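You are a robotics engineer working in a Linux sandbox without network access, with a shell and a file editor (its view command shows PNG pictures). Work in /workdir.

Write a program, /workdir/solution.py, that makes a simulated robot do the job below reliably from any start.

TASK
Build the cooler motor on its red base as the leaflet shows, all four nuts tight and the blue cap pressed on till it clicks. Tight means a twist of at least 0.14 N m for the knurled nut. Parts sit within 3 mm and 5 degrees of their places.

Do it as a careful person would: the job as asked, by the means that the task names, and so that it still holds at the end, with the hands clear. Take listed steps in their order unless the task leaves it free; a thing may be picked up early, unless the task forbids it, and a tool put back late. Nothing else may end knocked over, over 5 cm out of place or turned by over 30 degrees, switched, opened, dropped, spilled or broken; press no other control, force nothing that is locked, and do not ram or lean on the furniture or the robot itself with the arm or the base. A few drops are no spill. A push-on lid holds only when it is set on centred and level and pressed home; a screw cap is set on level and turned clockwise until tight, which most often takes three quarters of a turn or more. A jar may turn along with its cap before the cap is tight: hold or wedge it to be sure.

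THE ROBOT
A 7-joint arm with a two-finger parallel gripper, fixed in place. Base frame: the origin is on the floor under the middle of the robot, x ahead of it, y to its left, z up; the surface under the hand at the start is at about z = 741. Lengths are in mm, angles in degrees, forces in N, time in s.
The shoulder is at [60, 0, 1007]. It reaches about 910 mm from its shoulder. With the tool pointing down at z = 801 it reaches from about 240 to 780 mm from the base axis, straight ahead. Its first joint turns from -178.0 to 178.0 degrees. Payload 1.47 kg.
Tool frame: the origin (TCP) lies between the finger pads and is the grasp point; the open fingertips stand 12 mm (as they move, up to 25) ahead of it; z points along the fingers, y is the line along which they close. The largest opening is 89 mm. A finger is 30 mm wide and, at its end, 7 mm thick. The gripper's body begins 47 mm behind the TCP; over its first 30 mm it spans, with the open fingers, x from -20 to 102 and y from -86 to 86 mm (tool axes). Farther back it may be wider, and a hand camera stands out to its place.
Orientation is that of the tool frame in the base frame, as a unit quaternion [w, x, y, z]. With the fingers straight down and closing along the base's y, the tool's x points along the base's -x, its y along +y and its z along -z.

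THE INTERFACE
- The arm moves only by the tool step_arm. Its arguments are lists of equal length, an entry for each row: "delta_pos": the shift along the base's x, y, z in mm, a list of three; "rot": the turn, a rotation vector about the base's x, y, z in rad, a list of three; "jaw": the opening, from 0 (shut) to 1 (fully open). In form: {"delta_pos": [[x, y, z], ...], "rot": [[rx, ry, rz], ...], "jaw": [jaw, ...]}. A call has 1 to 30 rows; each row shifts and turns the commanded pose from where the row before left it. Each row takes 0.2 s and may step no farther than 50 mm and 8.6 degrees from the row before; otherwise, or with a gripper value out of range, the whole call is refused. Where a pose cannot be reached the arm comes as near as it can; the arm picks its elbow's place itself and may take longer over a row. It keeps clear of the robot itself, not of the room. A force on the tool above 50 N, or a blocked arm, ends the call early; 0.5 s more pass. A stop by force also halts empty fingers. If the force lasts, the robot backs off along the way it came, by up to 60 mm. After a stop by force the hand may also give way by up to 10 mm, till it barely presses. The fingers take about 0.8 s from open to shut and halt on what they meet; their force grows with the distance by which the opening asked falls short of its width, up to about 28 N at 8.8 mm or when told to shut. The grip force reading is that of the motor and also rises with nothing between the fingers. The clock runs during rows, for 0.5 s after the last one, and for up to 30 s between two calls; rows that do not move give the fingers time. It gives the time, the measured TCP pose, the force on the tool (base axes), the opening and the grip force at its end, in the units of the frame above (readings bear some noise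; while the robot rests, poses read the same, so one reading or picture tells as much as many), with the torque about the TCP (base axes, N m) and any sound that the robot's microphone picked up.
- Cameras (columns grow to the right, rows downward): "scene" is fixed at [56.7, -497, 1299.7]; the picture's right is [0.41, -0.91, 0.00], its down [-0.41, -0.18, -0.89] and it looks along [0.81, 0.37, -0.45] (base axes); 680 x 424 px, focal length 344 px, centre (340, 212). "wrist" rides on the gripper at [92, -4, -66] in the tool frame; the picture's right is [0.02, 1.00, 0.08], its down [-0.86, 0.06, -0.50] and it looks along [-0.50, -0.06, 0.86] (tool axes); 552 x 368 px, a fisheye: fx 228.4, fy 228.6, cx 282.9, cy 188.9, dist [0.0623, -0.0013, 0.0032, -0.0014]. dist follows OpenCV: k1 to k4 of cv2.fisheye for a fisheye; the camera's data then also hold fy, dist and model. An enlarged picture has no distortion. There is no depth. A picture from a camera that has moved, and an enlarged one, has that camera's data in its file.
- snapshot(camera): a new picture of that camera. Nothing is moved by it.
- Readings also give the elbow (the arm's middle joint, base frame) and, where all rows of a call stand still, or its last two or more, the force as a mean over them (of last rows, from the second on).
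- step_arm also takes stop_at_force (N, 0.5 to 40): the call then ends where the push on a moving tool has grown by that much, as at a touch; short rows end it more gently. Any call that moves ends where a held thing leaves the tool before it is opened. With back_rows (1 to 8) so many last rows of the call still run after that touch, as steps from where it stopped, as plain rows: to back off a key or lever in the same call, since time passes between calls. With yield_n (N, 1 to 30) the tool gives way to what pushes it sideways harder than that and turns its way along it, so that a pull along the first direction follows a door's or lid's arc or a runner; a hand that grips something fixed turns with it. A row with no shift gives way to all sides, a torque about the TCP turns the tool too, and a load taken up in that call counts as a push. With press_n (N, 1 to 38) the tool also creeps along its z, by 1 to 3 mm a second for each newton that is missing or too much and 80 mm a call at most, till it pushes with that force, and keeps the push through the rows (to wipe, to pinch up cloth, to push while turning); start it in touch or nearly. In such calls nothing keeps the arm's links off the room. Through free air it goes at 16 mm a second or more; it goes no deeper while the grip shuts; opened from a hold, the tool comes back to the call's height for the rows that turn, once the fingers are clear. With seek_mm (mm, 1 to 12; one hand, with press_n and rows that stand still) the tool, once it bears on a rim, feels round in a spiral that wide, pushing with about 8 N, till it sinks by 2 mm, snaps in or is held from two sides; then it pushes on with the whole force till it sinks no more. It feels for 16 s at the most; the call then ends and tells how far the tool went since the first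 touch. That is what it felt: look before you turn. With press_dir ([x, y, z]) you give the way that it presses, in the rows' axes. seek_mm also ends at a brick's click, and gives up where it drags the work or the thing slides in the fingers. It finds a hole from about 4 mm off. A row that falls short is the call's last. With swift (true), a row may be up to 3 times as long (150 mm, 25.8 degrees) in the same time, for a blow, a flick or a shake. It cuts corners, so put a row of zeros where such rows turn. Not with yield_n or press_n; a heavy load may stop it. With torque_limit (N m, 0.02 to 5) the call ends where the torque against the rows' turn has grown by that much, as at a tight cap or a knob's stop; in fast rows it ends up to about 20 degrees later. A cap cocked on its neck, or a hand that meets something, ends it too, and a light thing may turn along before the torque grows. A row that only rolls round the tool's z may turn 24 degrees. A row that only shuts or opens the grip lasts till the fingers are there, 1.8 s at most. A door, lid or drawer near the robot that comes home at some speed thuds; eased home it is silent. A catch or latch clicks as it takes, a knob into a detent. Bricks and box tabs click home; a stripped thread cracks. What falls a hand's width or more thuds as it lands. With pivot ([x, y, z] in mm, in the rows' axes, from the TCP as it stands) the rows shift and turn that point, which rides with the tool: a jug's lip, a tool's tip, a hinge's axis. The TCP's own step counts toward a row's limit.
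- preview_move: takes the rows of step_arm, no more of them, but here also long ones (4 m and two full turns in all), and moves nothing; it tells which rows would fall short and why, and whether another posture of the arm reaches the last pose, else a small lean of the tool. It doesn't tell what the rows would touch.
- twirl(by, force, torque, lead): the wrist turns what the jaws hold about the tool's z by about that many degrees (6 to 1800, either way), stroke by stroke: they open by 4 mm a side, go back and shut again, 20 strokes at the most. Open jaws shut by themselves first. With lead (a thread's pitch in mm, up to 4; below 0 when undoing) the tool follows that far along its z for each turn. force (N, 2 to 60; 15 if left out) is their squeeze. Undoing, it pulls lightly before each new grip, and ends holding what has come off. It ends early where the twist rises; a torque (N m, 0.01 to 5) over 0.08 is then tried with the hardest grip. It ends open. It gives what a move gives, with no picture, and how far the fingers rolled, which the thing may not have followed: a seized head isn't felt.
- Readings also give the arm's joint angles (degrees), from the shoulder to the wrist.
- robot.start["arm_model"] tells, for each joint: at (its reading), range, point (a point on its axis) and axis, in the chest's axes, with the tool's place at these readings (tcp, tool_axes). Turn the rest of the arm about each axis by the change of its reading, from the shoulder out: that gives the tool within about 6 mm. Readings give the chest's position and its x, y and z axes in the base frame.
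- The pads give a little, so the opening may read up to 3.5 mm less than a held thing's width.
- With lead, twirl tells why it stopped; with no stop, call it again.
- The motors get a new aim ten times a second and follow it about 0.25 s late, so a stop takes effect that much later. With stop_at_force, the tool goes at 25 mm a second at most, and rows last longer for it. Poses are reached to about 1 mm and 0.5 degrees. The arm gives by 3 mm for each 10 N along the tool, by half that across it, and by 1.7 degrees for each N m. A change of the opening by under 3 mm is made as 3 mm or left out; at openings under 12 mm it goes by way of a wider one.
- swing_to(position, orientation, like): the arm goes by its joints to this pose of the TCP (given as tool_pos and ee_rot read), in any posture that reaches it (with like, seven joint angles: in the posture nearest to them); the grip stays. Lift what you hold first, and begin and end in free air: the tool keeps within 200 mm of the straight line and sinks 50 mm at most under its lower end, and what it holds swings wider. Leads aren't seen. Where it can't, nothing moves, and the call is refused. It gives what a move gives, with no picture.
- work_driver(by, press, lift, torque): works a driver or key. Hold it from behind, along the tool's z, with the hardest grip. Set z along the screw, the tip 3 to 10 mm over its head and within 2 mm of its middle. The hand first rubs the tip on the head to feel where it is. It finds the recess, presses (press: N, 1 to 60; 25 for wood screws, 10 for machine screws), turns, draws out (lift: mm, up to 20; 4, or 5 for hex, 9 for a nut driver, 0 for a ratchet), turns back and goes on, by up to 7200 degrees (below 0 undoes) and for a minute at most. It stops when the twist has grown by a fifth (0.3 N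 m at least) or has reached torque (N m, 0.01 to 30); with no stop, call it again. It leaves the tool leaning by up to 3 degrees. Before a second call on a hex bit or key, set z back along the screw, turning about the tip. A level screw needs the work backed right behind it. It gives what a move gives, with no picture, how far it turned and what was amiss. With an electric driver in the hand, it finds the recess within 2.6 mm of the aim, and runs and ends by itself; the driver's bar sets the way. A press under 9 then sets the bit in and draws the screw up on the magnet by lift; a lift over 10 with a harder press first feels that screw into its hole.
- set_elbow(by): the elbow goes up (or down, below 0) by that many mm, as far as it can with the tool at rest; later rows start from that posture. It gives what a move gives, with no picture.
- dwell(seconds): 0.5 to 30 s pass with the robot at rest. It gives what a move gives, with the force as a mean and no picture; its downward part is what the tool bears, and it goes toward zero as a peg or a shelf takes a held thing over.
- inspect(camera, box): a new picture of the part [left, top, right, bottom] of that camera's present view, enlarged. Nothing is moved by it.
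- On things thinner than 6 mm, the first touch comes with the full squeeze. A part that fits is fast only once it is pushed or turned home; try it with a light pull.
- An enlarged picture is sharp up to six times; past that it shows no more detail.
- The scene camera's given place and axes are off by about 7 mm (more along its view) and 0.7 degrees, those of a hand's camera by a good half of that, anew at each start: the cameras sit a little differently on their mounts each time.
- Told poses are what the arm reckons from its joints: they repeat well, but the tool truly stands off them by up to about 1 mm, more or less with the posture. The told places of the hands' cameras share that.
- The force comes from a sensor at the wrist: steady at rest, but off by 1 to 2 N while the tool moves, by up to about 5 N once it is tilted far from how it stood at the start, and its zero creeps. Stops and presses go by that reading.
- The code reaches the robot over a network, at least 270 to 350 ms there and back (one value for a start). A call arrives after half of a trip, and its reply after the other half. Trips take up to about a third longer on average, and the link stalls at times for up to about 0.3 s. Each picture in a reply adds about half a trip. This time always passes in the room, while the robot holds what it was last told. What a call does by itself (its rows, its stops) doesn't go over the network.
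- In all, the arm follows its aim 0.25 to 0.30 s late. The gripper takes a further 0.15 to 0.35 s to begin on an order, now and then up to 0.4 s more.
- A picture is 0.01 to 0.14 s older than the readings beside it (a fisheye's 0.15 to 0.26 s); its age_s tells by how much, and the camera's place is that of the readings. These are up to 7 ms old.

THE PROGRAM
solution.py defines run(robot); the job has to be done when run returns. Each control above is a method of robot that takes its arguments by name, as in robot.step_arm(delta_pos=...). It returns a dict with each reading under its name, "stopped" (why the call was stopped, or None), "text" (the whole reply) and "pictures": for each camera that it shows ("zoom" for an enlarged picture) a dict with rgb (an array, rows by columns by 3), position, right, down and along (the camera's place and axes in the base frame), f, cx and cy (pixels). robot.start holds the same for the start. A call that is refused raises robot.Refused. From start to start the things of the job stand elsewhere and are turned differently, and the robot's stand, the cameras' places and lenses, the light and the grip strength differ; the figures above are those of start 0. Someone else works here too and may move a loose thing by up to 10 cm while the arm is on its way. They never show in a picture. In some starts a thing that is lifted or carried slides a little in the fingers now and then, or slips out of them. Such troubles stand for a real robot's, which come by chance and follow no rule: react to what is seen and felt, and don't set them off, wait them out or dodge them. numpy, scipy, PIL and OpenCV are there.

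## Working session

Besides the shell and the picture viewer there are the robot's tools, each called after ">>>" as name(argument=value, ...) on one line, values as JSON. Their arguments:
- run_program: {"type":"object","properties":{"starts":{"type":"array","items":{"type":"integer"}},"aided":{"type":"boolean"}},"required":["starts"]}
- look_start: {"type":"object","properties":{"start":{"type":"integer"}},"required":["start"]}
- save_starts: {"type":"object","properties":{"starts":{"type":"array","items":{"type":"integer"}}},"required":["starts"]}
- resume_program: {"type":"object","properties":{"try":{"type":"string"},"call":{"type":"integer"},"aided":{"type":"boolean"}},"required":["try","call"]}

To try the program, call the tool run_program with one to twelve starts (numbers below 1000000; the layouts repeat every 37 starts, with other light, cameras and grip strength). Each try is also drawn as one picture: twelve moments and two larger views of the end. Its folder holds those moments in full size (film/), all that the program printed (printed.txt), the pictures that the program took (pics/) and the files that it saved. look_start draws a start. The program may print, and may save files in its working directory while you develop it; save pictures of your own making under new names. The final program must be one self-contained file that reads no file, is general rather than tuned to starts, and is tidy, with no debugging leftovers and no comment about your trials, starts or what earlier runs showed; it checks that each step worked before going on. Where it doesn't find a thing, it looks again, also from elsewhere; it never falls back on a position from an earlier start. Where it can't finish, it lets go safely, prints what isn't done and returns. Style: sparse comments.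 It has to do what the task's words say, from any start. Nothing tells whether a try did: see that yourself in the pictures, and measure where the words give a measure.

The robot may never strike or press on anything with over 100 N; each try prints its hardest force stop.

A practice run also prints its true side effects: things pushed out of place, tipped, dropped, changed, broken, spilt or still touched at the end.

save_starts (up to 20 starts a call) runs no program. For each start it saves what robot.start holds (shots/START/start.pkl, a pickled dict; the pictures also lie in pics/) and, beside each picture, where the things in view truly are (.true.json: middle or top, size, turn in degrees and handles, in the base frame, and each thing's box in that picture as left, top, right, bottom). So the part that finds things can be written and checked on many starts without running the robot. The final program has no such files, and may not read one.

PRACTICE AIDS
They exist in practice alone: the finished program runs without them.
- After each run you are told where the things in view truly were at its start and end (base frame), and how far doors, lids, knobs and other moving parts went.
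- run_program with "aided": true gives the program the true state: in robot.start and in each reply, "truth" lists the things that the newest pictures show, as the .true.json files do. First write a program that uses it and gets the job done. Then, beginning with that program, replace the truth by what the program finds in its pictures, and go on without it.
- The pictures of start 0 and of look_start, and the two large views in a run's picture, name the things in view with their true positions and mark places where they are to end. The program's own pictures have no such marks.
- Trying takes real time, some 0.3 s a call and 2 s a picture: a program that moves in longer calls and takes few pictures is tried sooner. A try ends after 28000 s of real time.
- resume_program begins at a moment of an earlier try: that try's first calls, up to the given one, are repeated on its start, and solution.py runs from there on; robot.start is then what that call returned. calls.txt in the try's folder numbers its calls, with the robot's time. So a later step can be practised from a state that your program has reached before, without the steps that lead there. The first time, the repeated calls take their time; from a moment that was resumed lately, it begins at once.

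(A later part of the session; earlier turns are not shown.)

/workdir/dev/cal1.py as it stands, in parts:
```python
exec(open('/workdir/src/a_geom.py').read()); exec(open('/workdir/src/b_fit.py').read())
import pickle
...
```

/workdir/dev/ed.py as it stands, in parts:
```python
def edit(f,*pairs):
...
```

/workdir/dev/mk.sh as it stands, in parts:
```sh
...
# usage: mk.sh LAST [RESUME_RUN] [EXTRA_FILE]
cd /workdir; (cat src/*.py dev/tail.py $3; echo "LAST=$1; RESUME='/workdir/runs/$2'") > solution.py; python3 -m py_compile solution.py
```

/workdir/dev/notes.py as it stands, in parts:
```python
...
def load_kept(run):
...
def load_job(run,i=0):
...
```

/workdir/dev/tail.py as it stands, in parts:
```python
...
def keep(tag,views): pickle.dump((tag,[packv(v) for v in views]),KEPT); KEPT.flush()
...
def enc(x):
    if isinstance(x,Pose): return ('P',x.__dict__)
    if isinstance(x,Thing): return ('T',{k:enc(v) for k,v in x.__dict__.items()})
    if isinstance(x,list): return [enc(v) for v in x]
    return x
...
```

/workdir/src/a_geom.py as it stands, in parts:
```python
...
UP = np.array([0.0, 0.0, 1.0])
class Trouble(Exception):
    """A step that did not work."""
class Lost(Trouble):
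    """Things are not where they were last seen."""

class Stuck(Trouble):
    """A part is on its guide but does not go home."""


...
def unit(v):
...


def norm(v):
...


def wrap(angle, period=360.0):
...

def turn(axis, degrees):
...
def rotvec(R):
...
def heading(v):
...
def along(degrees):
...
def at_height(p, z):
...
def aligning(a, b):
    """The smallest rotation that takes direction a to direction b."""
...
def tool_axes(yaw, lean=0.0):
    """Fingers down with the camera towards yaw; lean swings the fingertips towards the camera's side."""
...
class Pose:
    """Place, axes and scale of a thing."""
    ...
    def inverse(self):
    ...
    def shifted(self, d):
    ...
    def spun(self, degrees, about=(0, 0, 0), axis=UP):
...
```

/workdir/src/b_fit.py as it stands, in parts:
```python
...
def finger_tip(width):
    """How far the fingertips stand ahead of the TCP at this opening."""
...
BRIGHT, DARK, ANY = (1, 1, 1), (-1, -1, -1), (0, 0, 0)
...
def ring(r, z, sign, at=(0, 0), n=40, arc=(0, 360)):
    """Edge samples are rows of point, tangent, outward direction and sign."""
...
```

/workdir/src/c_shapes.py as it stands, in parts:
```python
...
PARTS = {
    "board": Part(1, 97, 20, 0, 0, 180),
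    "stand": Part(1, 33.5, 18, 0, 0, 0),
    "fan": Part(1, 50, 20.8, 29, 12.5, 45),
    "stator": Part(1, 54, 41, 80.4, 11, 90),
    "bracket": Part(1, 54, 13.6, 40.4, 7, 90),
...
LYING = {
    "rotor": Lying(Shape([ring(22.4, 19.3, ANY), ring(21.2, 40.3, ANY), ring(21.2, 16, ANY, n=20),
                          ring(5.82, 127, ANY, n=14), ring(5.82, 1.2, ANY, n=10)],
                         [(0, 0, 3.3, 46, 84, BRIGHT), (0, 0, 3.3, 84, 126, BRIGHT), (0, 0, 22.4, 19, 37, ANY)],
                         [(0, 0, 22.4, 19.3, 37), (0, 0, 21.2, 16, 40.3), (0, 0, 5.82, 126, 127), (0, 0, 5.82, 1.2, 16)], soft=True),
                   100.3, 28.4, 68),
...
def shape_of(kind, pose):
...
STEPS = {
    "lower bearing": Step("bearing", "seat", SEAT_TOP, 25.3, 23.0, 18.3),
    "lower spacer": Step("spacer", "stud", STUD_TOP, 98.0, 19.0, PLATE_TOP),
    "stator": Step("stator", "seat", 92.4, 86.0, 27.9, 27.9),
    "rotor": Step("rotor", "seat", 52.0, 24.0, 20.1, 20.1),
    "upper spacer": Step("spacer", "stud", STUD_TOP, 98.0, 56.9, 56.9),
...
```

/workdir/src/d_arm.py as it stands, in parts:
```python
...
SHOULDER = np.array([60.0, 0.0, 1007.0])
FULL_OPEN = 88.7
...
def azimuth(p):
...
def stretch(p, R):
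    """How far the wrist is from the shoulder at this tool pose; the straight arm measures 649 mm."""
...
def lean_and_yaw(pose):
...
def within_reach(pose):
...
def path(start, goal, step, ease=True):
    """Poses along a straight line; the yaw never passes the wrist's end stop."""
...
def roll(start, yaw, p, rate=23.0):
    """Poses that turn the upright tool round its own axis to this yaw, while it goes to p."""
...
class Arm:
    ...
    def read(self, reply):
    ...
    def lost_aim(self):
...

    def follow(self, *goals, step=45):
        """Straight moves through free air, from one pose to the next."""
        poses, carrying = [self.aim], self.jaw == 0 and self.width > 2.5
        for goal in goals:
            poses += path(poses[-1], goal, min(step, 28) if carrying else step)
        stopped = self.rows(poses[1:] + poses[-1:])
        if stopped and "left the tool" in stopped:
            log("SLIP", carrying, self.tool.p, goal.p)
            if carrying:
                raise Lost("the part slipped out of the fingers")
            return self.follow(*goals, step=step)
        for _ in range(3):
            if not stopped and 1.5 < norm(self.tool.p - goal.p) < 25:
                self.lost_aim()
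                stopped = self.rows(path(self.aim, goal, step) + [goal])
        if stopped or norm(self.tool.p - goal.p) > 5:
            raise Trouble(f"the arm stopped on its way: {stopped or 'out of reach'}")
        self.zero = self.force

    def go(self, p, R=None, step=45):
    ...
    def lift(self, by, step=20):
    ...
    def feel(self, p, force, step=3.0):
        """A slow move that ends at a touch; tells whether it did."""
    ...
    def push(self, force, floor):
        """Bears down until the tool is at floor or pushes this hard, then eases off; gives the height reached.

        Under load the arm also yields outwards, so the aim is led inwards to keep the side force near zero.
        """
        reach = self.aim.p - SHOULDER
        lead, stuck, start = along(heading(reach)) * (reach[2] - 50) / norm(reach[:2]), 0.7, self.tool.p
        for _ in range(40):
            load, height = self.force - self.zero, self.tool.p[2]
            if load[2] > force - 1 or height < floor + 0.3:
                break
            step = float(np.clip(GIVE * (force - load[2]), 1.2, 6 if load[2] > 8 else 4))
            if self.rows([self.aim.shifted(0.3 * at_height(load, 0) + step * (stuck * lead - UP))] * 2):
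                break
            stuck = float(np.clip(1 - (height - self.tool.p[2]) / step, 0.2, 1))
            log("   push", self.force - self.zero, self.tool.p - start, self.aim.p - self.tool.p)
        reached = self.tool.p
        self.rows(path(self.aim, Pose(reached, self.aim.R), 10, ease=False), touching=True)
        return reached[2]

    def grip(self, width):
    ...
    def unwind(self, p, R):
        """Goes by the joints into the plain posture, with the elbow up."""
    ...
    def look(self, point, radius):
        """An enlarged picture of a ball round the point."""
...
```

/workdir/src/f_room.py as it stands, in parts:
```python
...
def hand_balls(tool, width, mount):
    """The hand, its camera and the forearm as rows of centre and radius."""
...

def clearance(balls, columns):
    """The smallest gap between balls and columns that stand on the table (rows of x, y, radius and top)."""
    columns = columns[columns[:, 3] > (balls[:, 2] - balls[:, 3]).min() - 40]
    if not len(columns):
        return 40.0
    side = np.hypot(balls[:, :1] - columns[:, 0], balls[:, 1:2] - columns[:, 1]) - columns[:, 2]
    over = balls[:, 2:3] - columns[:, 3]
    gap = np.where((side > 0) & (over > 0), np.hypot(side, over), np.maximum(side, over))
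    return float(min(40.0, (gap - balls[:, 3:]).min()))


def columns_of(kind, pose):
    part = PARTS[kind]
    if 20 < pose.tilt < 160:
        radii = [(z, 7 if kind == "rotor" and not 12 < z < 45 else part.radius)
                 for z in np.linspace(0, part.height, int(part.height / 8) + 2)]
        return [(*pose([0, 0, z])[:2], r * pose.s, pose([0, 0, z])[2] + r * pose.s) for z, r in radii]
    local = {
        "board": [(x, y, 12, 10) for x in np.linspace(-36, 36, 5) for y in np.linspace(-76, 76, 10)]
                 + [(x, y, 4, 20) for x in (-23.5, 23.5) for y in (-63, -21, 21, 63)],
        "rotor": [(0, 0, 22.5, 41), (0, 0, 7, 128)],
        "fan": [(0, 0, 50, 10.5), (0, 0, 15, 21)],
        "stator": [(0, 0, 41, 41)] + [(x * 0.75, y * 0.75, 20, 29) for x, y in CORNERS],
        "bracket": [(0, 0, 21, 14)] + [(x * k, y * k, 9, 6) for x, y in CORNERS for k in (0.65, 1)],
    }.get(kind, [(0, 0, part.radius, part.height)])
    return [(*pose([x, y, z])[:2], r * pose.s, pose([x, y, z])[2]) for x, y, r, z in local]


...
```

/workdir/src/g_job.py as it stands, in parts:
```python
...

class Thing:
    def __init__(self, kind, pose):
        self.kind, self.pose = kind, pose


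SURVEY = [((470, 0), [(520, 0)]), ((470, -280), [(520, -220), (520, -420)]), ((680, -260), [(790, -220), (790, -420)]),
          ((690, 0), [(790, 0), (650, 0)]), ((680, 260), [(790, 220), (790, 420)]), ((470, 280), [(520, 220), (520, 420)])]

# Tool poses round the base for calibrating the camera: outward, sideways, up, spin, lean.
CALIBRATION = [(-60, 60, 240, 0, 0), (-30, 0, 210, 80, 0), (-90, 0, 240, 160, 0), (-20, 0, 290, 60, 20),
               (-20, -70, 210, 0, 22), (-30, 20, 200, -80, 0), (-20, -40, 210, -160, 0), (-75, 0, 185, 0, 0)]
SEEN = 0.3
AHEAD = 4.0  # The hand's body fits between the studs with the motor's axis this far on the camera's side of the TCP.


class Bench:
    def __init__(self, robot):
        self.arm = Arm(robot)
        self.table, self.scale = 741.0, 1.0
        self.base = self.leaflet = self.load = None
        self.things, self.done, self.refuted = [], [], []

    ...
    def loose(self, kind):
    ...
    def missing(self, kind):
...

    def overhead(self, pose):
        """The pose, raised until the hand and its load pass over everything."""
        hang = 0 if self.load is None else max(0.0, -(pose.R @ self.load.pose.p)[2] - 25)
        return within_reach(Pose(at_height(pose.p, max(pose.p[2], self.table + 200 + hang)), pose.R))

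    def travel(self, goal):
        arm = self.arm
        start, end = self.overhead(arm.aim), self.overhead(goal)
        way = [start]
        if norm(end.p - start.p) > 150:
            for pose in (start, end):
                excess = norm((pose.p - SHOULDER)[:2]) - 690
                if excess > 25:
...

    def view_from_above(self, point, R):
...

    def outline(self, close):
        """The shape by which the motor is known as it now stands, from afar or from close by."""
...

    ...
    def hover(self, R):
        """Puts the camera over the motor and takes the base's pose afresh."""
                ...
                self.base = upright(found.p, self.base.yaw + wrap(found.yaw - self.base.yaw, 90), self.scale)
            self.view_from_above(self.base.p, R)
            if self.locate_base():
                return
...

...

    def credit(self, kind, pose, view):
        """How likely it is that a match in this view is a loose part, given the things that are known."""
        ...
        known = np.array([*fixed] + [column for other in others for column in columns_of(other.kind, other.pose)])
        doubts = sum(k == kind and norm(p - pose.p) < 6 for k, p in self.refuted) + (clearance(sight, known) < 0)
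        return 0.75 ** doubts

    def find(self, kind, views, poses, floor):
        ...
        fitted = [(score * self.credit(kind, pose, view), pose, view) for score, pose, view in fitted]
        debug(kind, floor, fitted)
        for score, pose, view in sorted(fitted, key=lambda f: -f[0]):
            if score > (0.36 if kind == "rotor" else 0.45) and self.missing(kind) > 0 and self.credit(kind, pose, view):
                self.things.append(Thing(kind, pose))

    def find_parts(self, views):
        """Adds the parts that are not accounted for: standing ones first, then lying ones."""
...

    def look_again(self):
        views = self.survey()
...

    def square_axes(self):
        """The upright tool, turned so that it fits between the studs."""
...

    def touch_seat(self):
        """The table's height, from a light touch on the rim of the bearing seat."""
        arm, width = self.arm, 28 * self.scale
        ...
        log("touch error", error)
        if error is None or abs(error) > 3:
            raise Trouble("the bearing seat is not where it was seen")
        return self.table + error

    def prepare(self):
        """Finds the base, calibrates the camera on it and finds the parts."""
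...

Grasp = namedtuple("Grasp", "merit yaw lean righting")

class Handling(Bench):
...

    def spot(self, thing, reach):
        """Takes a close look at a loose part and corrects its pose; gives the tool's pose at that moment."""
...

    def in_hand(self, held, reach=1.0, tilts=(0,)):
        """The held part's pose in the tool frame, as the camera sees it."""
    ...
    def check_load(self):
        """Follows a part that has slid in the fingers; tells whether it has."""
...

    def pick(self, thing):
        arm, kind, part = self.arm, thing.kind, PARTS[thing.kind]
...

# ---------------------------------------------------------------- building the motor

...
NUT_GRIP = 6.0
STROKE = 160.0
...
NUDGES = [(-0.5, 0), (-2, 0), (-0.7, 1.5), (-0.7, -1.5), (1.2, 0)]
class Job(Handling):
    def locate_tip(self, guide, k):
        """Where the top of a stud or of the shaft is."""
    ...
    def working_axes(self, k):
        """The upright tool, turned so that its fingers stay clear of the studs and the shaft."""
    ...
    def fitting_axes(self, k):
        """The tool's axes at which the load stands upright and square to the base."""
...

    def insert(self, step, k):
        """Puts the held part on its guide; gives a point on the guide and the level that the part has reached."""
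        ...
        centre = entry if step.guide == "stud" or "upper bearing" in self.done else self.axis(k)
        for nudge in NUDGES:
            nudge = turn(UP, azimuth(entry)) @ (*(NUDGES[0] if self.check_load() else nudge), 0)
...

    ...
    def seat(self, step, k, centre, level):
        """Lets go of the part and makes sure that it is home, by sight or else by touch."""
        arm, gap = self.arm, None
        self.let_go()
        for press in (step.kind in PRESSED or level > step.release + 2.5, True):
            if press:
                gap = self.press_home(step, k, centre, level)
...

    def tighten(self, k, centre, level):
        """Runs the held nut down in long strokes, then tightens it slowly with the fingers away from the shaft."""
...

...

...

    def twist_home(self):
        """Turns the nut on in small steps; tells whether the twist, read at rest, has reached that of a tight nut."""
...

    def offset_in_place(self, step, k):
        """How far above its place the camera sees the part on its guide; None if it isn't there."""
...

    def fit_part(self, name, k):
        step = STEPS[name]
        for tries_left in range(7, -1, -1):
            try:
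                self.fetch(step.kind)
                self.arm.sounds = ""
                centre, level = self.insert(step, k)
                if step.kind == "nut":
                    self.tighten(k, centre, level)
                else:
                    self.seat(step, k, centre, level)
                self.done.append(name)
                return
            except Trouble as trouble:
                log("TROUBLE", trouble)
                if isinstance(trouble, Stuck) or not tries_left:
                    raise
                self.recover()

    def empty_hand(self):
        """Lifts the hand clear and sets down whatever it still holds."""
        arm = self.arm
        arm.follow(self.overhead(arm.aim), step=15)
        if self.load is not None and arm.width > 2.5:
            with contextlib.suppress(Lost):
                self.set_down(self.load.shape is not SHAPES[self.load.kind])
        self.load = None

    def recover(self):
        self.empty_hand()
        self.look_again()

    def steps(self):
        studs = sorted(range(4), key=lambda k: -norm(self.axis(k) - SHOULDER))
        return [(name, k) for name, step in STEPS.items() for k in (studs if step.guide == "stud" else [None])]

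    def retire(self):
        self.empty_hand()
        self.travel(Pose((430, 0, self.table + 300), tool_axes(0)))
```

```bash
cd /workdir && cat > /tmp/e.py <<'E'
exec(open('/workdir/dev/ed.py').read())
edit('a_geom.py','''class Stuck(''','''class Short(Trouble):
    """The arm does not reach a pose from its present posture."""


class Stuck(''')
edit('d_arm.py',
('    def follow(','    def go('),'''    def follow(self, *goals, step=45, through=()):
        """Straight moves through free air, from one pose to the next; through are rows that come before them."""
        poses, carrying = [self.aim, *through], self.jaw == 0 and self.width > 2.5
        for goal in goals:
            poses += path(poses[-1], goal, min(step, 28) if carrying else step)
        stopped = self.rows(poses[1:] + poses[-1:])
        for _ in range(3):
            if not stopped and 1.5 < norm(self.tool.p - goal.p) < 25:
                self.lost_aim()
                stopped = self.rows(path(self.aim, goal, step) + [goal])
        if stopped and "left the tool" in stopped:
            log("SLIP", carrying, self.tool.p, goal.p)
            if carrying:
                raise Lost("the part slipped out of the fingers")
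            self.follow(*goals, step=step)
        elif stopped:
            raise Trouble(f"the arm was {stopped}")
        elif norm(self.tool.p - goal.p) > 5 or norm(rotvec(self.tool.R @ goal.R.T)) > 0.06:
            self.lost_aim()
            raise Short("the arm does not reach its goal")
        self.zero = self.force

''',
'''        lead, stuck, start = along(heading(reach)) * (reach[2] - 50) / norm(reach[:2]), 0.7, self.tool.p
''','''        lead, stuck = along(heading(reach)) * (reach[2] - 50) / norm(reach[:2]), 0.7
''','self.tool.p - start, self.aim','self.tool.p, self.aim')
edit('f_room.py',
'''def clearance(balls, columns):
    """The smallest gap between balls and columns that stand on the table (rows of x, y, radius and top)."""
''','''def side_gaps(balls, columns):
    """From each ball's centre to each column that stands on the table (rows of x, y, radius and top)."""
    return np.hypot(balls[:, :1] - columns[:, 0], balls[:, 1:2] - columns[:, 1]) - columns[:, 2]


def clearance(balls, columns):
''',
'''    side = np.hypot(balls[:, :1] - columns[:, 0], balls[:, 1:2] - columns[:, 1]) - columns[:, 2]
    over = balls[:, 2:3] - columns[:, 3]
''','''    side, over = side_gaps(balls, columns), balls[:, 2:3] - columns[:, 3]
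''',
'(x, y, 4, 20) for x','(x, y, 3, 20) for x')
edit('g_job.py',
('class Thing:','# Tool poses round'),'''class Thing:
    """A loose thing; for the one in the hand, pose is in the tool frame and seen is how the camera saw it there."""

    def __init__(self, kind, pose):
        self.kind, self.pose = kind, pose
        self.width = self.shape = self.seen = None


# Places of the hand over the table, and the patches that it looks at from each.
SURVEY = [((470, 0), [(520, 0)]), ((470, -280), [(520, -220), (520, -420)]), ((680, -260), [(790, -220), (790, -420)]),
          ((690, 0), [(790, 0), (650, 0)]), ((680, 260), [(790, 220), (790, 420)]), ((470, 280), [(520, 220), (520, 420)])]
MARGINS = [((520, 440), [(760, 620), (520, 630)]), ((380, 300), [(350, 450), (370, 220)]), ((380, 0), [(370, 0)]),
           ((380, -300), [(370, -220), (350, -450)]), ((520, -440), [(520, -630), (760, -620)])]

''',
'''        self.table, self.scale = 741.0, 1.0
''','''        self.table, self.scale, self.surveys = 741.0, 1.0, 0
''',
('    def travel(self','    def outline'),'''    def straighten(self):
        """Returns the arm to its plain posture if it has wandered from it."""
        arm = self.arm
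        joints = arm.reply["joint angles"]
        if abs(joints[2]) > 15 or abs(joints[4]) > 100 or arm.samples < 2:
            with contextlib.suppress(Trouble):
                arm.unwind(arm.aim.p, arm.aim.R)

    def rise(self):
        """Goes well above everything and into the plain posture."""
        with contextlib.suppress(Short):
            self.arm.follow(self.overhead(self.arm.aim, 270))
        self.straighten()

    def travel(self, goal):
        arm = self.arm
        start, end = self.overhead(arm.aim), self.overhead(goal)
        way = [start]
        if norm(end.p - start.p) > 150:
            for pose in (start, end):
                excess = norm((pose.p - SHOULDER)[:2]) - 690
                if excess > 25:
                    way.append(pose.shifted(-excess * along(azimuth(pose.p))))
        try:
            arm.follow(*way, end)
        except Short:
            self.rise()
            arm.unwind(self.overhead(end, 270).p, end.R)
            arm.follow(end)
        self.straighten()
        if end.p[2] > goal.p[2] + 1:
            aside = norm((end.p - goal.p)[:2]) > 1 and end.p[2] > goal.p[2] + 50
            arm.follow(*([goal.shifted(50 * UP)] if aside else []), goal)

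    def lowest(self, pose, columns):
        """The lowest height of the TCP there at which the hand and its load pass over everything."""
        part = PARTS[self.load.kind]
        load = (pose @ self.load.pose)(np.vstack([ring(part.radius, z * part.height, ANY, n=12)[:, :3] for z in (0, 0.35, 1)]))
        balls = np.vstack([hand_balls(pose, self.arm.width, self.arm.mount), np.c_[load, np.zeros(len(load))]])
        floor = np.where(side_gaps(balls, columns) < balls[:, 3:] + 16, columns[:, 3] + 12, 0).max(1, initial=self.table + 25)
        return pose.p[2] + (floor + balls[:, 3] - balls[:, 2]).max()

    def carry(self, *goals):
        """Takes the load to the last goal by way of the others, low enough for a slip to do little harm."""
        arm, columns = self.arm, self.columns()
        poses = [arm.aim]
        for goal in goals:
            poses += path(poses[-1], Pose(at_height(goal.p, arm.aim.p[2]), goal.R), 25)
        need = ndimage.maximum_filter1d(np.array([self.lowest(pose, columns) for pose in poses]), 3)
        need[[0, -1]] = np.maximum(need[[0, -1]], (arm.aim.p[2], goal.p[2]))
        rows = np.arange(len(poses))
        heights = (ndimage.grey_closing(need, 7) - 22 * np.abs(rows[:, None] - rows)).max(1)
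        way = [within_reach(Pose(at_height(pose.p, z), pose.R)) for pose, z in zip(poses, heights)]
        log("carry", (heights[::2] - self.table).round().astype(int))
        try:
            arm.follow(goal, through=path(arm.aim, way[0], 20) + way[1:])
        except Short:
            self.rise()
            self.travel(goal)

    def viewpoint(self, point, R):
        """The tool's pose at which the camera looks down on the point."""
        return self.overhead(Pose(point - at_height(R @ self.arm.mount.p, 0) * 0.85, R))

    def survey(self, places=SURVEY):
        """Pictures of the table, taken from somewhat different places each time."""
        arm, views, R = self.arm, [], tool_axes(0, 25)
        shift = along(140 * self.surveys) * (20, 45, 0) * (self.surveys > 0)
        self.surveys += 1
        with contextlib.suppress(Short):
            arm.follow(self.overhead(arm.aim, 280))
        if self.load is None:
            arm.grip(FULL_OPEN)
        for i, (place, targets) in enumerate(places):
            (arm.go if i else arm.unwind)(at_height(place, self.table + 320) + shift, R)
            views += [arm.look(at_height(target, self.table) + shift / 2, 165) for target in targets]
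        keep("survey", views)
        return views

''',
'''    def overhead(self, pose):''','''    def overhead(self, pose, height=200):''','self.table + 200 + hang','self.table + height + hang',
'''            self.view_from_above(self.base.p, R)
''','''            goal = self.viewpoint(self.base.p, R)
            if self.load is None:
                self.travel(goal)
            else:
                self.carry(goal.shifted(0.75 * (goal.p - self.base.p)), goal)
                self.straighten()
''',
'sum(k == kind and norm(p - pose.p) < 6 for k, p in self.refuted)','len(self.failures(kind, pose))',
'''    def credit(self''','''    def failures(self, kind, pose):
        """The yaws at which taking such a part from there has failed."""
        middle = pose([0, 0, PARTS[kind].height / 2])
        return [yaw for other, place, yaw in self.refuted if other == kind and norm(place - middle) < 6]

    def credit(self''',
'''            if score > (0.36 if kind == "rotor" else 0.45) and''','''            if score > enough and''',
'''        debug(kind, floor, fitted)
''','''        debug(kind, floor, fitted)
        enough = 0.47 if poses[0].tilt > 45 else {"rotor": 0.36, "nut": 0.52, "spacer": 0.52, "bearing": 0.52}.get(kind, 0.45)
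''',
('    def look_again','    def square_axes'),'''    def look_again(self, wanted):
        views = self.survey()
        self.things = []
        self.find_parts(views)
        if not self.loose(wanted):
            self.find_parts(self.survey(MARGINS))
        if not self.loose(wanted):
            self.refuted = []

''',
'''from a light touch on the rim of the bearing seat."""''','''from a light touch on the rim of the bearing seat; None if that is not what was touched."""''',
'''        if error is None or abs(error) > 3:
            raise Trouble("the bearing seat is not where it was seen")
        return self.table + error
''','''        return self.table + error if touched and abs(error) < 3 else None
''',
('Grasp = namedtuple','    def spot'),'''# offset: where along the tool's x the part is held; purpose: to "fit" it, to "move" it or to "right" it.
Grasp = namedtuple("Grasp", "yaw lean offset width purpose")


def opening(width):
    return min(FULL_OPEN, width + 8.5)


class Handling(Bench):
    def holding(self):
        return self.load is not None and -3.5 < self.arm.width - self.load.width < 2.5

    def grasp_pose(self, thing, grasp):
        kind, part, R = thing.kind, PARTS[thing.kind], tool_axes(grasp.yaw, grasp.lean)
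        if thing.pose.tilt > 45:
            floor = thing.pose.p[2] - LYING[kind].height * self.scale
            spot = thing.pose([0, 0, LYING[kind].corner if grasp.purpose == "right" else part.height / 2])
            spot = at_height(spot, floor + (4 if kind == "rotor" else 1.3))
        else:
            spot = thing.pose([0, 0, 1.5 if grasp.lean and kind in ("bearing", "nut", "cap", "sleeve") else part.grip])
        slope = np.sin(np.radians(grasp.lean))
        return Pose(spot + (15 * abs(slope) + grasp.offset * slope) * UP - R @ [grasp.offset, 0, finger_tip(grasp.width)], R)

    def righting(self, thing):
        """The grasps by which a lying part can be stood up: its top has to point at the robot, from not too near."""
        part, reach = PARTS[thing.kind], at_height(thing.pose.p - SHOULDER, 0)
        if thing.kind not in ("rotor", "cap") and thing.pose.R[:, 2] @ reach > 0:
            thing.pose = thing.pose.spun(180, (0, 0, part.height / 2))
        grasp = Grasp(heading(-thing.pose.R[:, 2]), 55, -15, part.width * self.scale, "right")
        tool = self.grasp_pose(thing, grasp)
        return [grasp] * bool(abs(wrap(grasp.yaw - azimuth(tool.p))) < 50 and norm((tool.p - SHOULDER)[:2]) > 560)

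    def grasp_choices(self, thing):
        """Groups of grasps, the most wanted group first."""
        kind, part, outward = thing.kind, PARTS[thing.kind], azimuth(thing.pose.p)
        width = part.width * self.scale

        def group(yaws, lean, offsets, width=width, purpose="move", spin=150):
            return [Grasp(yaw, lean, offset, width, purpose)
                    for yaw in yaws if abs(wrap(yaw - outward)) <= spin for offset in offsets]

        if thing.pose.tilt > 45:
            yield self.righting(thing)
            sides = heading(thing.pose.R[:, 2]) + np.array([0, 180])
            ends, length = [] if kind == "rotor" else sides + 90, part.height * self.scale
            yield group(sides, 0, [0])
            yield group(sides, 0, [-9, 9]) + group(ends, 0, [0, -11, 11], length)
            yield group(sides, 0, [-length / 2 - 8, length / 2 + 8] * (kind != "rotor"))
            for lean in (15, 30, 45, -15, -30):
                offsets, spin = [-15 * np.sign(lean)], 60 if lean > 30 else 150
                yield group(sides, lean, offsets, spin=spin) + group(ends, lean, offsets, length, spin=spin)
            return
        any_yaw = outward + np.arange(-150, 151, 10)
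        square = thing.pose.yaw + np.arange(0, 360, 90 if kind == "stator" else 45)
        yield group(square if part.period else any_yaw, 0, [AHEAD * (kind in ("bearing", "stator"))], purpose="fit")
        yield group([] if part.period else any_yaw, 0, [-11, 11])
        for lean, spin in [(lean, 55) for lean in (12, 20, 28, 35, 41, 47, 53)] + [(lean, 150) for lean in (15, -15, 28, -28)]:
            yield group(square if kind == "stator" else any_yaw, lean, [-np.clip(lean, -12.5, 12.5)], spin=spin)

    def room_for(self, tool, width, columns):
        """The gap round the open hand at this pose; far below zero if the arm can't lift anything from there."""
        if max(stretch(tool.p, tool.R), stretch(tool.p + 75 * UP, tool.R)) > 638:
            return -100.0
        return clearance(hand_balls(tool, opening(width), self.arm.mount), columns)

    def plan_grasp(self, thing):
        """Ways to take the thing, as (merit, thing, grasp)."""
        columns, top = self.columns(thing), thing.pose([0, 0, PARTS[thing.kind].height])
        for margin in (2.5, -1):
            for group in self.grasp_choices(thing):
                plans = []
                for grasp in group:
                    tool = self.grasp_pose(thing, grasp)
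                    gap = self.room_for(tool, grasp.width, columns[columns[:, 3] > lowest_corner(tool, grasp.width) - 0.5])
                    if gap > margin:
                        sight = np.linspace(top, tool(self.arm.mount.p), 16)[2:]
                        view = clearance(np.c_[sight, np.full(len(sight), 6)], columns)
                        cost = abs(wrap(grasp.yaw - azimuth(tool.p))) / 40 + abs(grasp.lean) + 15 * (grasp.purpose != "fit")
                        cost += sum(12 - abs(wrap(grasp.yaw - yaw, 180)) / 9 for yaw in self.failures(thing.kind, thing.pose))
                        plans.append((min(gap, 12) + 0.5 * min(view, 2) - cost - thing.pose.tilt, thing, grasp))
                if plans:
                    return plans
        return []

''',
('    def pick(self','# ---------------------------------------------------------------- building'),'''    def pick(self, thing, grasp):
        arm, kind, part, before = self.arm, thing.kind, PARTS[thing.kind], thing.pose
        log("pick", kind, thing.pose.p, round(thing.pose.tilt), *grasp)
        self.refuted.append((kind, before([0, 0, part.height / 2]), grasp.yaw))
        arm.jaw = opening(grasp.width) / FULL_OPEN
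        self.travel(self.viewpoint(before([0, 0, part.height / 2]), tool_axes(grasp.yaw, grasp.lean)))
        self.spot(thing, 8)
        turned = np.degrees(rotvec(thing.pose.R @ before.R.T)[2])
        tool = self.grasp_pose(thing, grasp._replace(yaw=grasp.yaw + turned))
        self.travel(tool.shifted((part.height - part.grip + 8 if thing.pose.tilt < 45 else 25) * UP))
        if arm.feel(tool.p, 5, 4) and arm.tool.p[2] > tool.p[2] + 3:
            raise Lost(f"something is in the way of the {kind}")
        held, shape = self.spot(thing, 3).inverse() @ thing.pose, shape_of(kind, thing.pose)
        if thing.pose.tilt > 45 or kind == "stator":
            across = held.R[:, np.abs(held.R[1]).argmax()]
            held = held.turned(aligning(across, unit(across * (0, 1, 0))), shape.middle)
        held.p[1] -= held(shape.middle)[1]
        self.load = Thing(kind, held)
        self.load.width, self.load.shape = grasp.width, shape
        self.things.remove(thing)
        arm.grip(0)
        log("grip", arm.width, arm.reply["grasp_force"], arm.force, held.p)
        if not self.holding():
            self.let_go()
            raise Lost(f"the fingers did not close on the {kind}")
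        self.load.seen = self.in_hand(held)
        self.refuted.pop()

    def fetch(self, kind):
        """Ends with the upright hand on an upright part of this kind; awkward or lying parts are moved first."""
        for _ in range(5):
            plans = [plan for thing in self.loose(kind) for plan in self.plan_grasp(thing)]
            if not plans:
                raise Lost(f"no {kind} is found within reach")
            _, thing, grasp = max(plans, key=lambda plan: plan[0])
            self.pick(thing, grasp)
            if grasp.purpose == "fit":
                return
            self.set_down(thing.pose.tilt > 45 and grasp.purpose == "move")
        raise Trouble(f"the {kind} would not stand up")

    def free_places(self, kind, lying):
        """Open places on the table within easy reach, the best first."""
        columns, radii = self.columns(), range(600, 701, 25) if lying else range(440, 661, 25)
        places = np.array([at_height(SHOULDER + r * along(a), self.table) for r in radii for a in range(-45, 46, 3)])
        places = places[places[:, 0] > 450]
        gaps = side_gaps(places, columns) - 0.5 * (columns[:, 3] - self.table)
        room = 100 if kind == "rotor" else PARTS[kind].radius + 35
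        merit = np.minimum(gaps.min(1), room) - 0.06 * np.linalg.norm(places - self.arm.tool.p, axis=1)
        return [places[i] for i in np.argsort(-merit)[:30] if gaps[i].min() > room - 30]

    def plan_set_down(self, lying):
        """The tool's pose at which the load rests in its stand or on a free place, lying ready to be stood up."""
        load, kind, held = self.load, self.load.kind, self.load.pose
        stands = self.loose("stand") if kind == "rotor" and not lying else []
        tilt, height = LYING[kind][1:3] if lying else (0, 0)
        axis = self.arm.aim.R @ held.R[:, 2]
        R0 = aligning(axis, turn(UP, heading(axis)) @ turn((0, 1, 0), tilt) @ UP) @ self.arm.aim.R
        columns, best = self.columns(*stands), (-50.0, None)
        for place in [stand.pose.p + UP for stand in stands] or self.free_places(kind, lying):
            for spin in range(-150, 151, 10):
                R = turn(UP, azimuth(place) + spin - heading(R0[:, 0])) @ R0
                tool = Pose(place + height * self.scale * UP - R @ held.p, R)
                tool = tool.shifted(at_height(place - (tool @ held)([0, 0, PARTS[kind].height / 2]), 0))
                gap = self.room_for(tool, load.width, columns)
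                merit = min(gap, 10) - abs(wrap(tool.yaw - self.arm.aim.yaw)) / 200 - abs(spin) / 100
                if lying and gap > 0:
                    thing = Thing(kind, tool @ held)
                    rooms = [min(self.room_for(self.grasp_pose(thing, grasp), grasp.width, columns), 10)
                             - abs(wrap(grasp.yaw - azimuth(place))) / 15 for grasp in self.righting(thing)]
                    merit += max(rooms + [-10]) - 10
                if gap > 0 and merit > best[0]:
                    best = merit, tool
            if best[0] > 5:
                break
        if best[1] is None:
            raise Trouble(f"there is no place to set the {kind} down")
        return best[1]

    def set_down(self, lying):
        arm, load = self.arm, self.load
        into_stand = load.kind == "rotor" and not lying
        over = (32 if into_stand else 20) * UP
        tool = self.plan_set_down(lying)
        self.carry(tool.shifted(over))
        with contextlib.suppress(Trouble):
            if self.check_load():
                tool = self.plan_set_down(lying)
                self.carry(tool.shifted(over))
        for nudge in [(0, 0, 0)] + into_stand * [3.5 * along(tool.yaw + a) for a in (0, 180, 90, 270)]:
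            if arm.width < 2.5:
                raise Lost(f"the {load.kind} slipped out of the fingers")
            if any(nudge):
                arm.follow(tool.shifted(over + nudge))
            arm.feel(tool.p + nudge - 1.5 * UP, 3, 2.5)
            log("set down", (tool @ load.pose).p, arm.tool.p - tool.p, arm.reply["joint angles"], arm.force)
            if arm.tool.p[2] < tool.p[2] + 8:
                break
        self.let_go()
        self.things.append(Thing(load.kind, tool @ load.pose))
        if into_stand:
            arm.go(arm.aim.p - 50 * tool.R[:, 2], step=20)

    def let_go(self):
        self.arm.grip(min(FULL_OPEN, max(self.arm.width, self.load.width) + 7))
        self.load = None


''',
('    def insert(self','        for nudge in NUDGES'),'''    def find_guide(self, step, k, R):
        """Looks at the motor; gives points on the guide's line at its mouth and at its foot."""
        self.hover(R)
        entry = self.axis(k) if step.guide == "seat" else self.locate_tip(step.guide, k)
        return entry, entry if step.guide == "stud" or "upper bearing" in self.done else self.axis(k)

    def insert(self, step, k):
        """Puts the held part on its guide; gives a point on the guide and the level that the part has reached."""
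        arm = self.arm
        entry, centre = self.find_guide(step, k, self.fitting_axes(k))
''',
'''        """Lets go of the part and makes sure that it is home, by sight or else by touch."""
        arm, gap = self.arm, None
        self.let_go()
''','''        """Lets go of the part and makes sure that it is home, by sight or else by touch."""
        arm, gap = self.arm, None
        if self.load is not None:
            self.let_go()
''',
('    def tighten(self','    def twist_home'),'''    def tighten(self, step, k, centre, level):
        """Runs the nut down in long strokes, then tightens it slowly with the fingers away from the shaft."""
        arm, outward, width = self.arm, azimuth(centre), PARTS["nut"].width * self.scale
        held, self.load = self.load, None

        def hand(level):
            return at_height(centre, self.height(max(level, step.home) + NUT_GRIP) + finger_tip(width))

        def regrip(yaw):
            arm.jaw = (width + 5.5) / FULL_OPEN
            raised = Pose(hand(max(level, step.home + 4)), tool_axes(lean_and_yaw(arm.aim)[1]))
            poses = [arm.aim, raised] + roll(raised, yaw, raised.p)
            goal = Pose(hand(level), poses[-1].R)
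            arm.rows(poses + [goal])
            log("regrip", arm.tool.p - goal.p, arm.force, arm.twist, arm.reply["joint angles"])
            if norm(arm.tool.p - goal.p) > 0.9:
                arm.lost_aim()
                arm.follow(goal)

        if held is None:
            level = step.home + 2
            arm.grip(width + 5.5)
            arm.go(at_height(centre, arm.aim.p[2]))
            arm.feel(hand(level), 5)
        if held is None or norm(held.pose.p[:2]) > 1.5 or held.pose.tilt < 178:
            regrip(outward + STROKE)
        for _ in range(14):
            yaw, arm.jaw = lean_and_yaw(arm.aim)[1], 0.0
            lower = hand(level - (yaw - outward + STROKE) / 360) - hand(level)
            stopped = arm.rows([arm.aim] + roll(arm.aim, outward - STROKE, arm.aim.p + lower), torque_limit=0.11)
            level -= (yaw - lean_and_yaw(arm.tool)[1]) / 360
            log("stroke", level, bool(stopped), arm.tool.p - hand(level), arm.force, arm.twist, arm.width)
            if abs(arm.width - width) > 3.5:
                raise Lost("the nut is not on its stud")
            if stopped or level < step.home - 1.5:
                regrip(outward + wrap(heading(centre - self.base.p) - outward, 180) + 50)
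                if self.twist_home():
                    arm.grip(width + 5.5)
                    arm.lift(30)
                    seen = self.offset_in_place(step, k)
                    if seen is not None and 3 < seen < 6.5 and level > step.home + 2:
                        raise Stuck("the nut has seized on its stud")
                    return
            regrip(outward + STROKE)
        raise Stuck("the nut does not get tight")

''',
('    def fit_part(self',None),'''    def fit_part(self, name, k):
        step, maybe_on = STEPS[name], False
        finish = self.tighten if step.kind == "nut" else self.seat
        for tries_left in range(7, -1, -1):
            try:
                if maybe_on:
                    finish(step, k, self.find_guide(step, k, self.working_axes(k))[1], step.mouth)
                else:
                    self.fetch(step.kind)
                    self.arm.sounds = ""
                    finish(step, k, *self.insert(step, k))
                self.done.append(name)
                return
            except Trouble as trouble:
                log("TROUBLE", trouble)
                if isinstance(trouble, Stuck) or not tries_left:
                    raise
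                over_guide = norm((self.arm.tool.p - self.axis(k))[:2]) < 30
                self.empty_hand()
                self.look_again(step.kind)
                maybe_on = over_guide and not maybe_on and self.missing(step.kind) > 0

    def empty_hand(self):
        """Sets down whatever loose part the hand still holds, or lets go of a fitted one."""
        arm = self.arm
        if self.load is not None and arm.width > 2.5:
            try:
                self.set_down(self.load.shape.soft)
            except Trouble:
                if self.load is not None and arm.width > 2.5:
                    arm.feel(at_height(arm.aim.p, self.table + 25), 4)
        self.load = None
        if arm.jaw == 0:
            arm.grip(arm.width + 7)

    def steps(self):
        studs = sorted(range(4), key=lambda k: -norm(self.axis(k) - SHOULDER))
        return [(name, k) for name, step in STEPS.items() for k in (studs if step.guide == "stud" else [None])]

    def build(self):
        for tries_left in (2, 1, 0):
            try:
                self.prepare()
                break
            except Trouble:
                if not tries_left:
                    raise
        for name, k in self.steps():
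            self.fit_part(name, k)

    def left_to_do(self):
        counts = {name: (4 if step.guide == "stud" else 1) - self.done.count(name) for name, step in STEPS.items()}
        return ", ".join(f"{count} x {name}" for name, count in counts.items() if count)

    def retire(self):
        self.empty_hand()
        self.travel(Pose((430, 0, self.table + 300), tool_axes(0)))


def run(robot):
    job = Job(robot)
    try:
        job.build()
        print("The motor is built.")
    except Trouble as trouble:
        print(f"Stopped: {trouble}. Not done: {job.left_to_do()}.")
    with contextlib.suppress(Trouble):
        job.retire()
''')
edit('f_room.py','''def side_gaps(''','''def lowest_corner(tool, width):
    return tool([[x, 0, finger_tip(width)] for x in (-15, 15)])[:, 2].min()


def side_gaps(''')
edit('dev/tail.py',"if isinstance(x,Thing): return ('T',{k:enc(v) for k,v in x.__dict__.items()})","if isinstance(x,Thing): return ('T',{k:enc(v) for k,v in x.__dict__.items() if k!='shape'})")
E
python3 /tmp/e.py; cat > dev/t2.py <<'E'
exec(open('/workdir/dev/notes.py').read())
def debug(*a): pass
def log(*a): pass
for run in ('022_start7','022_start25'):
    job=load_job(run); V=load_kept(run)[-1][1]; job.things=[]; job.find_parts(V)
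    for t in job.things[2:]:
        t0=time.time(); P=job.plan_grasp(t); b=max(P,key=lambda p:p[0]) if P else None
        print(t.kind,t.pose.p[:2].round(),round(t.pose.tilt),b and ('%.1f'%b[0],np.array(b[2][:4]).round(),b[2][4]),'%.1fs'%(time.time()-t0))
E
python3 dev/t2.py
```

```text
fan [ 624. -389.] 0 ('12.5', array([345.,   0.,   0.,  29.]), 'fit') 0.0s
stator [ 637. -251.] 0 ('12.3', array([ 6.,  0.,  4., 80.]), 'fit') 0.0s
bracket [ 743. -236.] 0 ('-14.0', array([-19.,  12., -12.,  40.]), 'move') 0.1s
rotor [ 514. -359.] 0 ('13.0', array([-38.,   0.,   0.,  12.]), 'fit') 0.1s
bearing [421. 402.] 0 ('13.0', array([48.,  0.,  4., 30.]), 'fit') 0.2s
bearing [800. -31.] 0 ('-14.5', array([ 18.,  12., -12.,  30.]), 'move') 0.1s
nut [511. -82.] 0 ('1.5', array([-10.,   0.,   0.,  19.]), 'fit') 0.2s
nut [877. 151.] 0 ('-37.0', array([ 10.,  35., -12.,  19.]), 'move') 0.1s
cap [699.  33.] 0 ('13.0', array([ 3.,  0.,  0., 21.]), 'fit') 0.3s
spacer [599. 110.] 0 ('10.8', array([61.,  0.,  0., 12.]), 'fit') 0.2s
spacer [586.  82.] 0 ('10.6', array([69.,  0.,  0., 12.]), 'fit') 0.2s
spacer [534. 150.] 0 ('13.0', array([18.,  0.,  0., 12.]), 'fit') 0.2s
spacer [432. 271.] 0 ('13.0', array([36.,  0.,  0., 12.]), 'fit') 0.2s
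sleeve [652. 380.] 0 ('13.0', array([33.,  0.,  0., 18.]), 'fit') 0.3s
spacer [645. 312.] 90 ('-93.8', array([99.,  0.,  0., 12.]), 'move') 0.0s
spacer [671. 184.] 90 ('-92.6', array([40.,  0.,  0., 12.]), 'move') 0.0s
spacer [588. 170.] 90 ('-105.0', array([354.,   0.,  -9.,  12.]), 'move') 0.2s
spacer [554. 162.] 90 ('-103.4', array([296.,   0.,  21.,  12.]), 'move') 0.1s
nut [545. 420.] 90 ('-94.0', array([120.,   0.,   0.,  19.]), 'move') 0.0s
nut [ 447. -196.] 90 ('-93.0', array([293.,   0.,   0.,  19.]), 'move') 0.0s
fan [ 879. -228.] 0 ('-43.0', array([-16.,  41., -12.,  30.]), 'move') 0.0s
stator [490.  -2.] 0 ('12.6', array([345.,   0.,   4.,  83.]), 'fit') 0.0s
bracket [766. -95.] 0 ('-14.0', array([ -8.,  12., -12.,  42.]), 'move') 0.1s
rotor [ 515. -107.] 0 ('13.0', array([-13.,   0.,   0.,  12.]), 'fit') 0.1s
bearing [ 487. -229.] 0 ('13.0', array([-28.,   0.,   4.,  31.]), 'fit') 0.2s
bearing [752. 191.] 0 ('-2.3', array([25.,  0., 11., 31.]), 'move') 0.0s
nut [ 572. -228.] 0 ('13.0', array([-24.,   0.,   0.,  20.]), 'fit') 0.2s
nut [ 650. -102.] 0 ('13.0', array([-10.,   0.,   0.,  20.]), 'fit') 0.3s
nut [771. 269.] 0 ('-22.0', array([ 21.,  20., -12.,  20.]), 'move') 0.1s
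cap [504. 120.] 0 ('13.0', array([15.,  0.,  0., 22.]), 'fit') 0.2s
spacer [551. 279.] 0 ('13.0', array([30.,  0.,  0., 13.]), 'fit') 0.2s
spacer [575. 202.] 0 ('10.8', array([51.,  0.,  0., 13.]), 'fit') 0.2s
spacer [532. 200.] 0 ('13.0', array([23.,  0.,  0., 13.]), 'fit') 0.2s
spacer [575. 242.] 0 ('12.0', array([65.,  0.,  0., 13.]), 'fit') 0.2s
spacer [592. 340.] 0 ('13.0', array([33.,  0.,  0., 13.]), 'fit') 0.2s
spacer [498. 439.] 0 ('13.0', array([45.,  0.,  0., 13.]), 'fit') 0.2s
spacer [432. 270.] 0 ('13.0', array([36.,  0.,  0., 13.]), 'fit') 0.2s
spacer [ 650. -226.] 90 ('-147.2', array([-12.,  55., -15.,  13.]), 'right') 0.0s
nut [641. 125.] 90 ('-100.2', array([406.,   0., -11.,  12.]), 'move') 0.1s
```

```bash
cd /workdir && wc -l src/*.py dev/*.py dev/*.sh && cat dev/mk.sh dev/lg.sh && cat src/a_geom.py
```

```text
   123 src/a_geom.py
   246 src/b_fit.py
   108 src/c_shapes.py
   199 src/d_arm.py
   142 src/e_find.py
    83 src/f_room.py
   817 src/g_job.py
    21 dev/cal1.py
    39 dev/cal2.py
    30 dev/common.py
    24 dev/det1.py
    32 dev/dims.py
    37 dev/dims2.py
    18 dev/e1.py
    38 dev/e2.py
    23 dev/e3.py
    20 dev/e4.py
    20 dev/e5.py
     8 dev/ed.py
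    52 dev/lib0.py
    14 dev/mont.py
     8 dev/nn.py
    38 dev/notes.py
    19 dev/st.py
     7 dev/t1.py
     8 dev/t2.py
    52 dev/tail.py
     2 dev/x1.py
    19 dev/x2.py
    22 dev/x3.py
     3 dev/lg.sh
     3 dev/mk.sh
  2275 total
#!/bin/bash
# usage: mk.sh LAST [RESUME_RUN] [EXTRA_FILE]
cd /workdir; (cat src/*.py dev/tail.py $3; echo "LAST=$1; RESUME='/workdir/runs/$2'") > solution.py; python3 -m py_compile solution.py
#!/bin/bash
# usage: lg.sh RUN FROM_PATTERN [TO_PATTERN]
sed -n "/$2/,/${3:-ZZZZ}/p" /workdir/runs/$1/log.txt | grep -v '\^^\|~~~\|  File ' | sed "s/'//g; s/ s 1.000//; s/ rot \[[-0. ]*\]//; s/ share 1.00//; s/  */ /g; s/ [0-9]*r\]/]/" | cut -c1-${W:-170}
"""Builds the cooler motor: finds the parts with the wrist camera and fits them in the leaflet's order."""
import contextlib
import copy
from collections import namedtuple
from functools import lru_cache

import cv2
import numpy as np
from scipy import ndimage
from scipy.optimize import least_squares
from scipy.spatial.transform import Rotation

cv2.setNumThreads(1)

UP = np.array([0.0, 0.0, 1.0])


class Trouble(Exception):
    """A step that did not work."""


class Lost(Trouble):
    """Things are not where they were last seen."""


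class Short(Trouble):
    """The arm does not reach a pose from its present posture."""


class Stuck(Trouble):
    """A part is on its guide but does not go home."""


# ---------------------------------------------------------------- geometry

def unit(v):
    return v / (np.linalg.norm(v, axis=-1, keepdims=True) + 1e-12)


def norm(v):
    return float(np.linalg.norm(v))


def wrap(angle, period=360.0):
    return (angle + period / 2) % period - period / 2


def turn(axis, degrees):
    return Rotation.from_rotvec(np.radians(degrees) * np.asarray(axis, float)).as_matrix()


def from_rotvec(w):
    return Rotation.from_rotvec(w).as_matrix()


def rotvec(R):
    return Rotation.from_matrix(R).as_rotvec()


def heading(v):
    return float(np.degrees(np.arctan2(v[1], v[0])))


def along(degrees):
    return np.array([np.cos(np.radians(degrees)), np.sin(np.radians(degrees)), 0.0])


def at_height(p, z):
    return np.array([p[0], p[1], z], float)


def aligning(a, b):
    """The smallest rotation that takes direction a to direction b."""
    w = np.cross(a, b)
    return from_rotvec(unit(w) * np.arctan2(norm(w), a @ b))


def tool_axes(yaw, lean=0.0):
    """Fingers down with the camera towards yaw; lean swings the fingertips towards the camera's side."""
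    return turn(UP, yaw) @ turn([0, 1, 0], -lean) @ np.diag([1.0, -1.0, -1.0])


class Pose:
    """Place, axes and scale of a thing."""

    def __init__(self, p, R=None, s=1.0):
        self.p = np.array(p, float)
        self.R = np.eye(3) if R is None else np.array(R, float)
        self.s = s
        self.score = self.share = 0.0

    def __call__(self, points):
        return self.s * np.asarray(points, float) @ self.R.T + self.p

    def __matmul__(self, other):
        return Pose(self(other.p), self.R @ other.R, self.s * other.s)

    def inverse(self):
        return Pose(-self.R.T @ self.p / self.s, self.R.T, 1 / self.s)

    def shifted(self, d):
        return Pose(self.p + d, self.R, self.s)

    def turned(self, R, about):
        """Turned by R round one of its own points."""
        pivot = self(about)
        return Pose(pivot + R @ (self.p - pivot), R @ self.R, self.s)

    def spun(self, degrees, about=(0, 0, 0), axis=UP):
        return self.turned(turn(axis, degrees), about)

    @property
    def yaw(self):
        return heading(self.R[:, 0])

    @property
    def tilt(self):
        return float(np.degrees(np.arccos(np.clip(self.R[2, 2], -1, 1))))


def upright(p, yaw=0.0, s=1.0):
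    return Pose(p, turn(UP, yaw), s)
```

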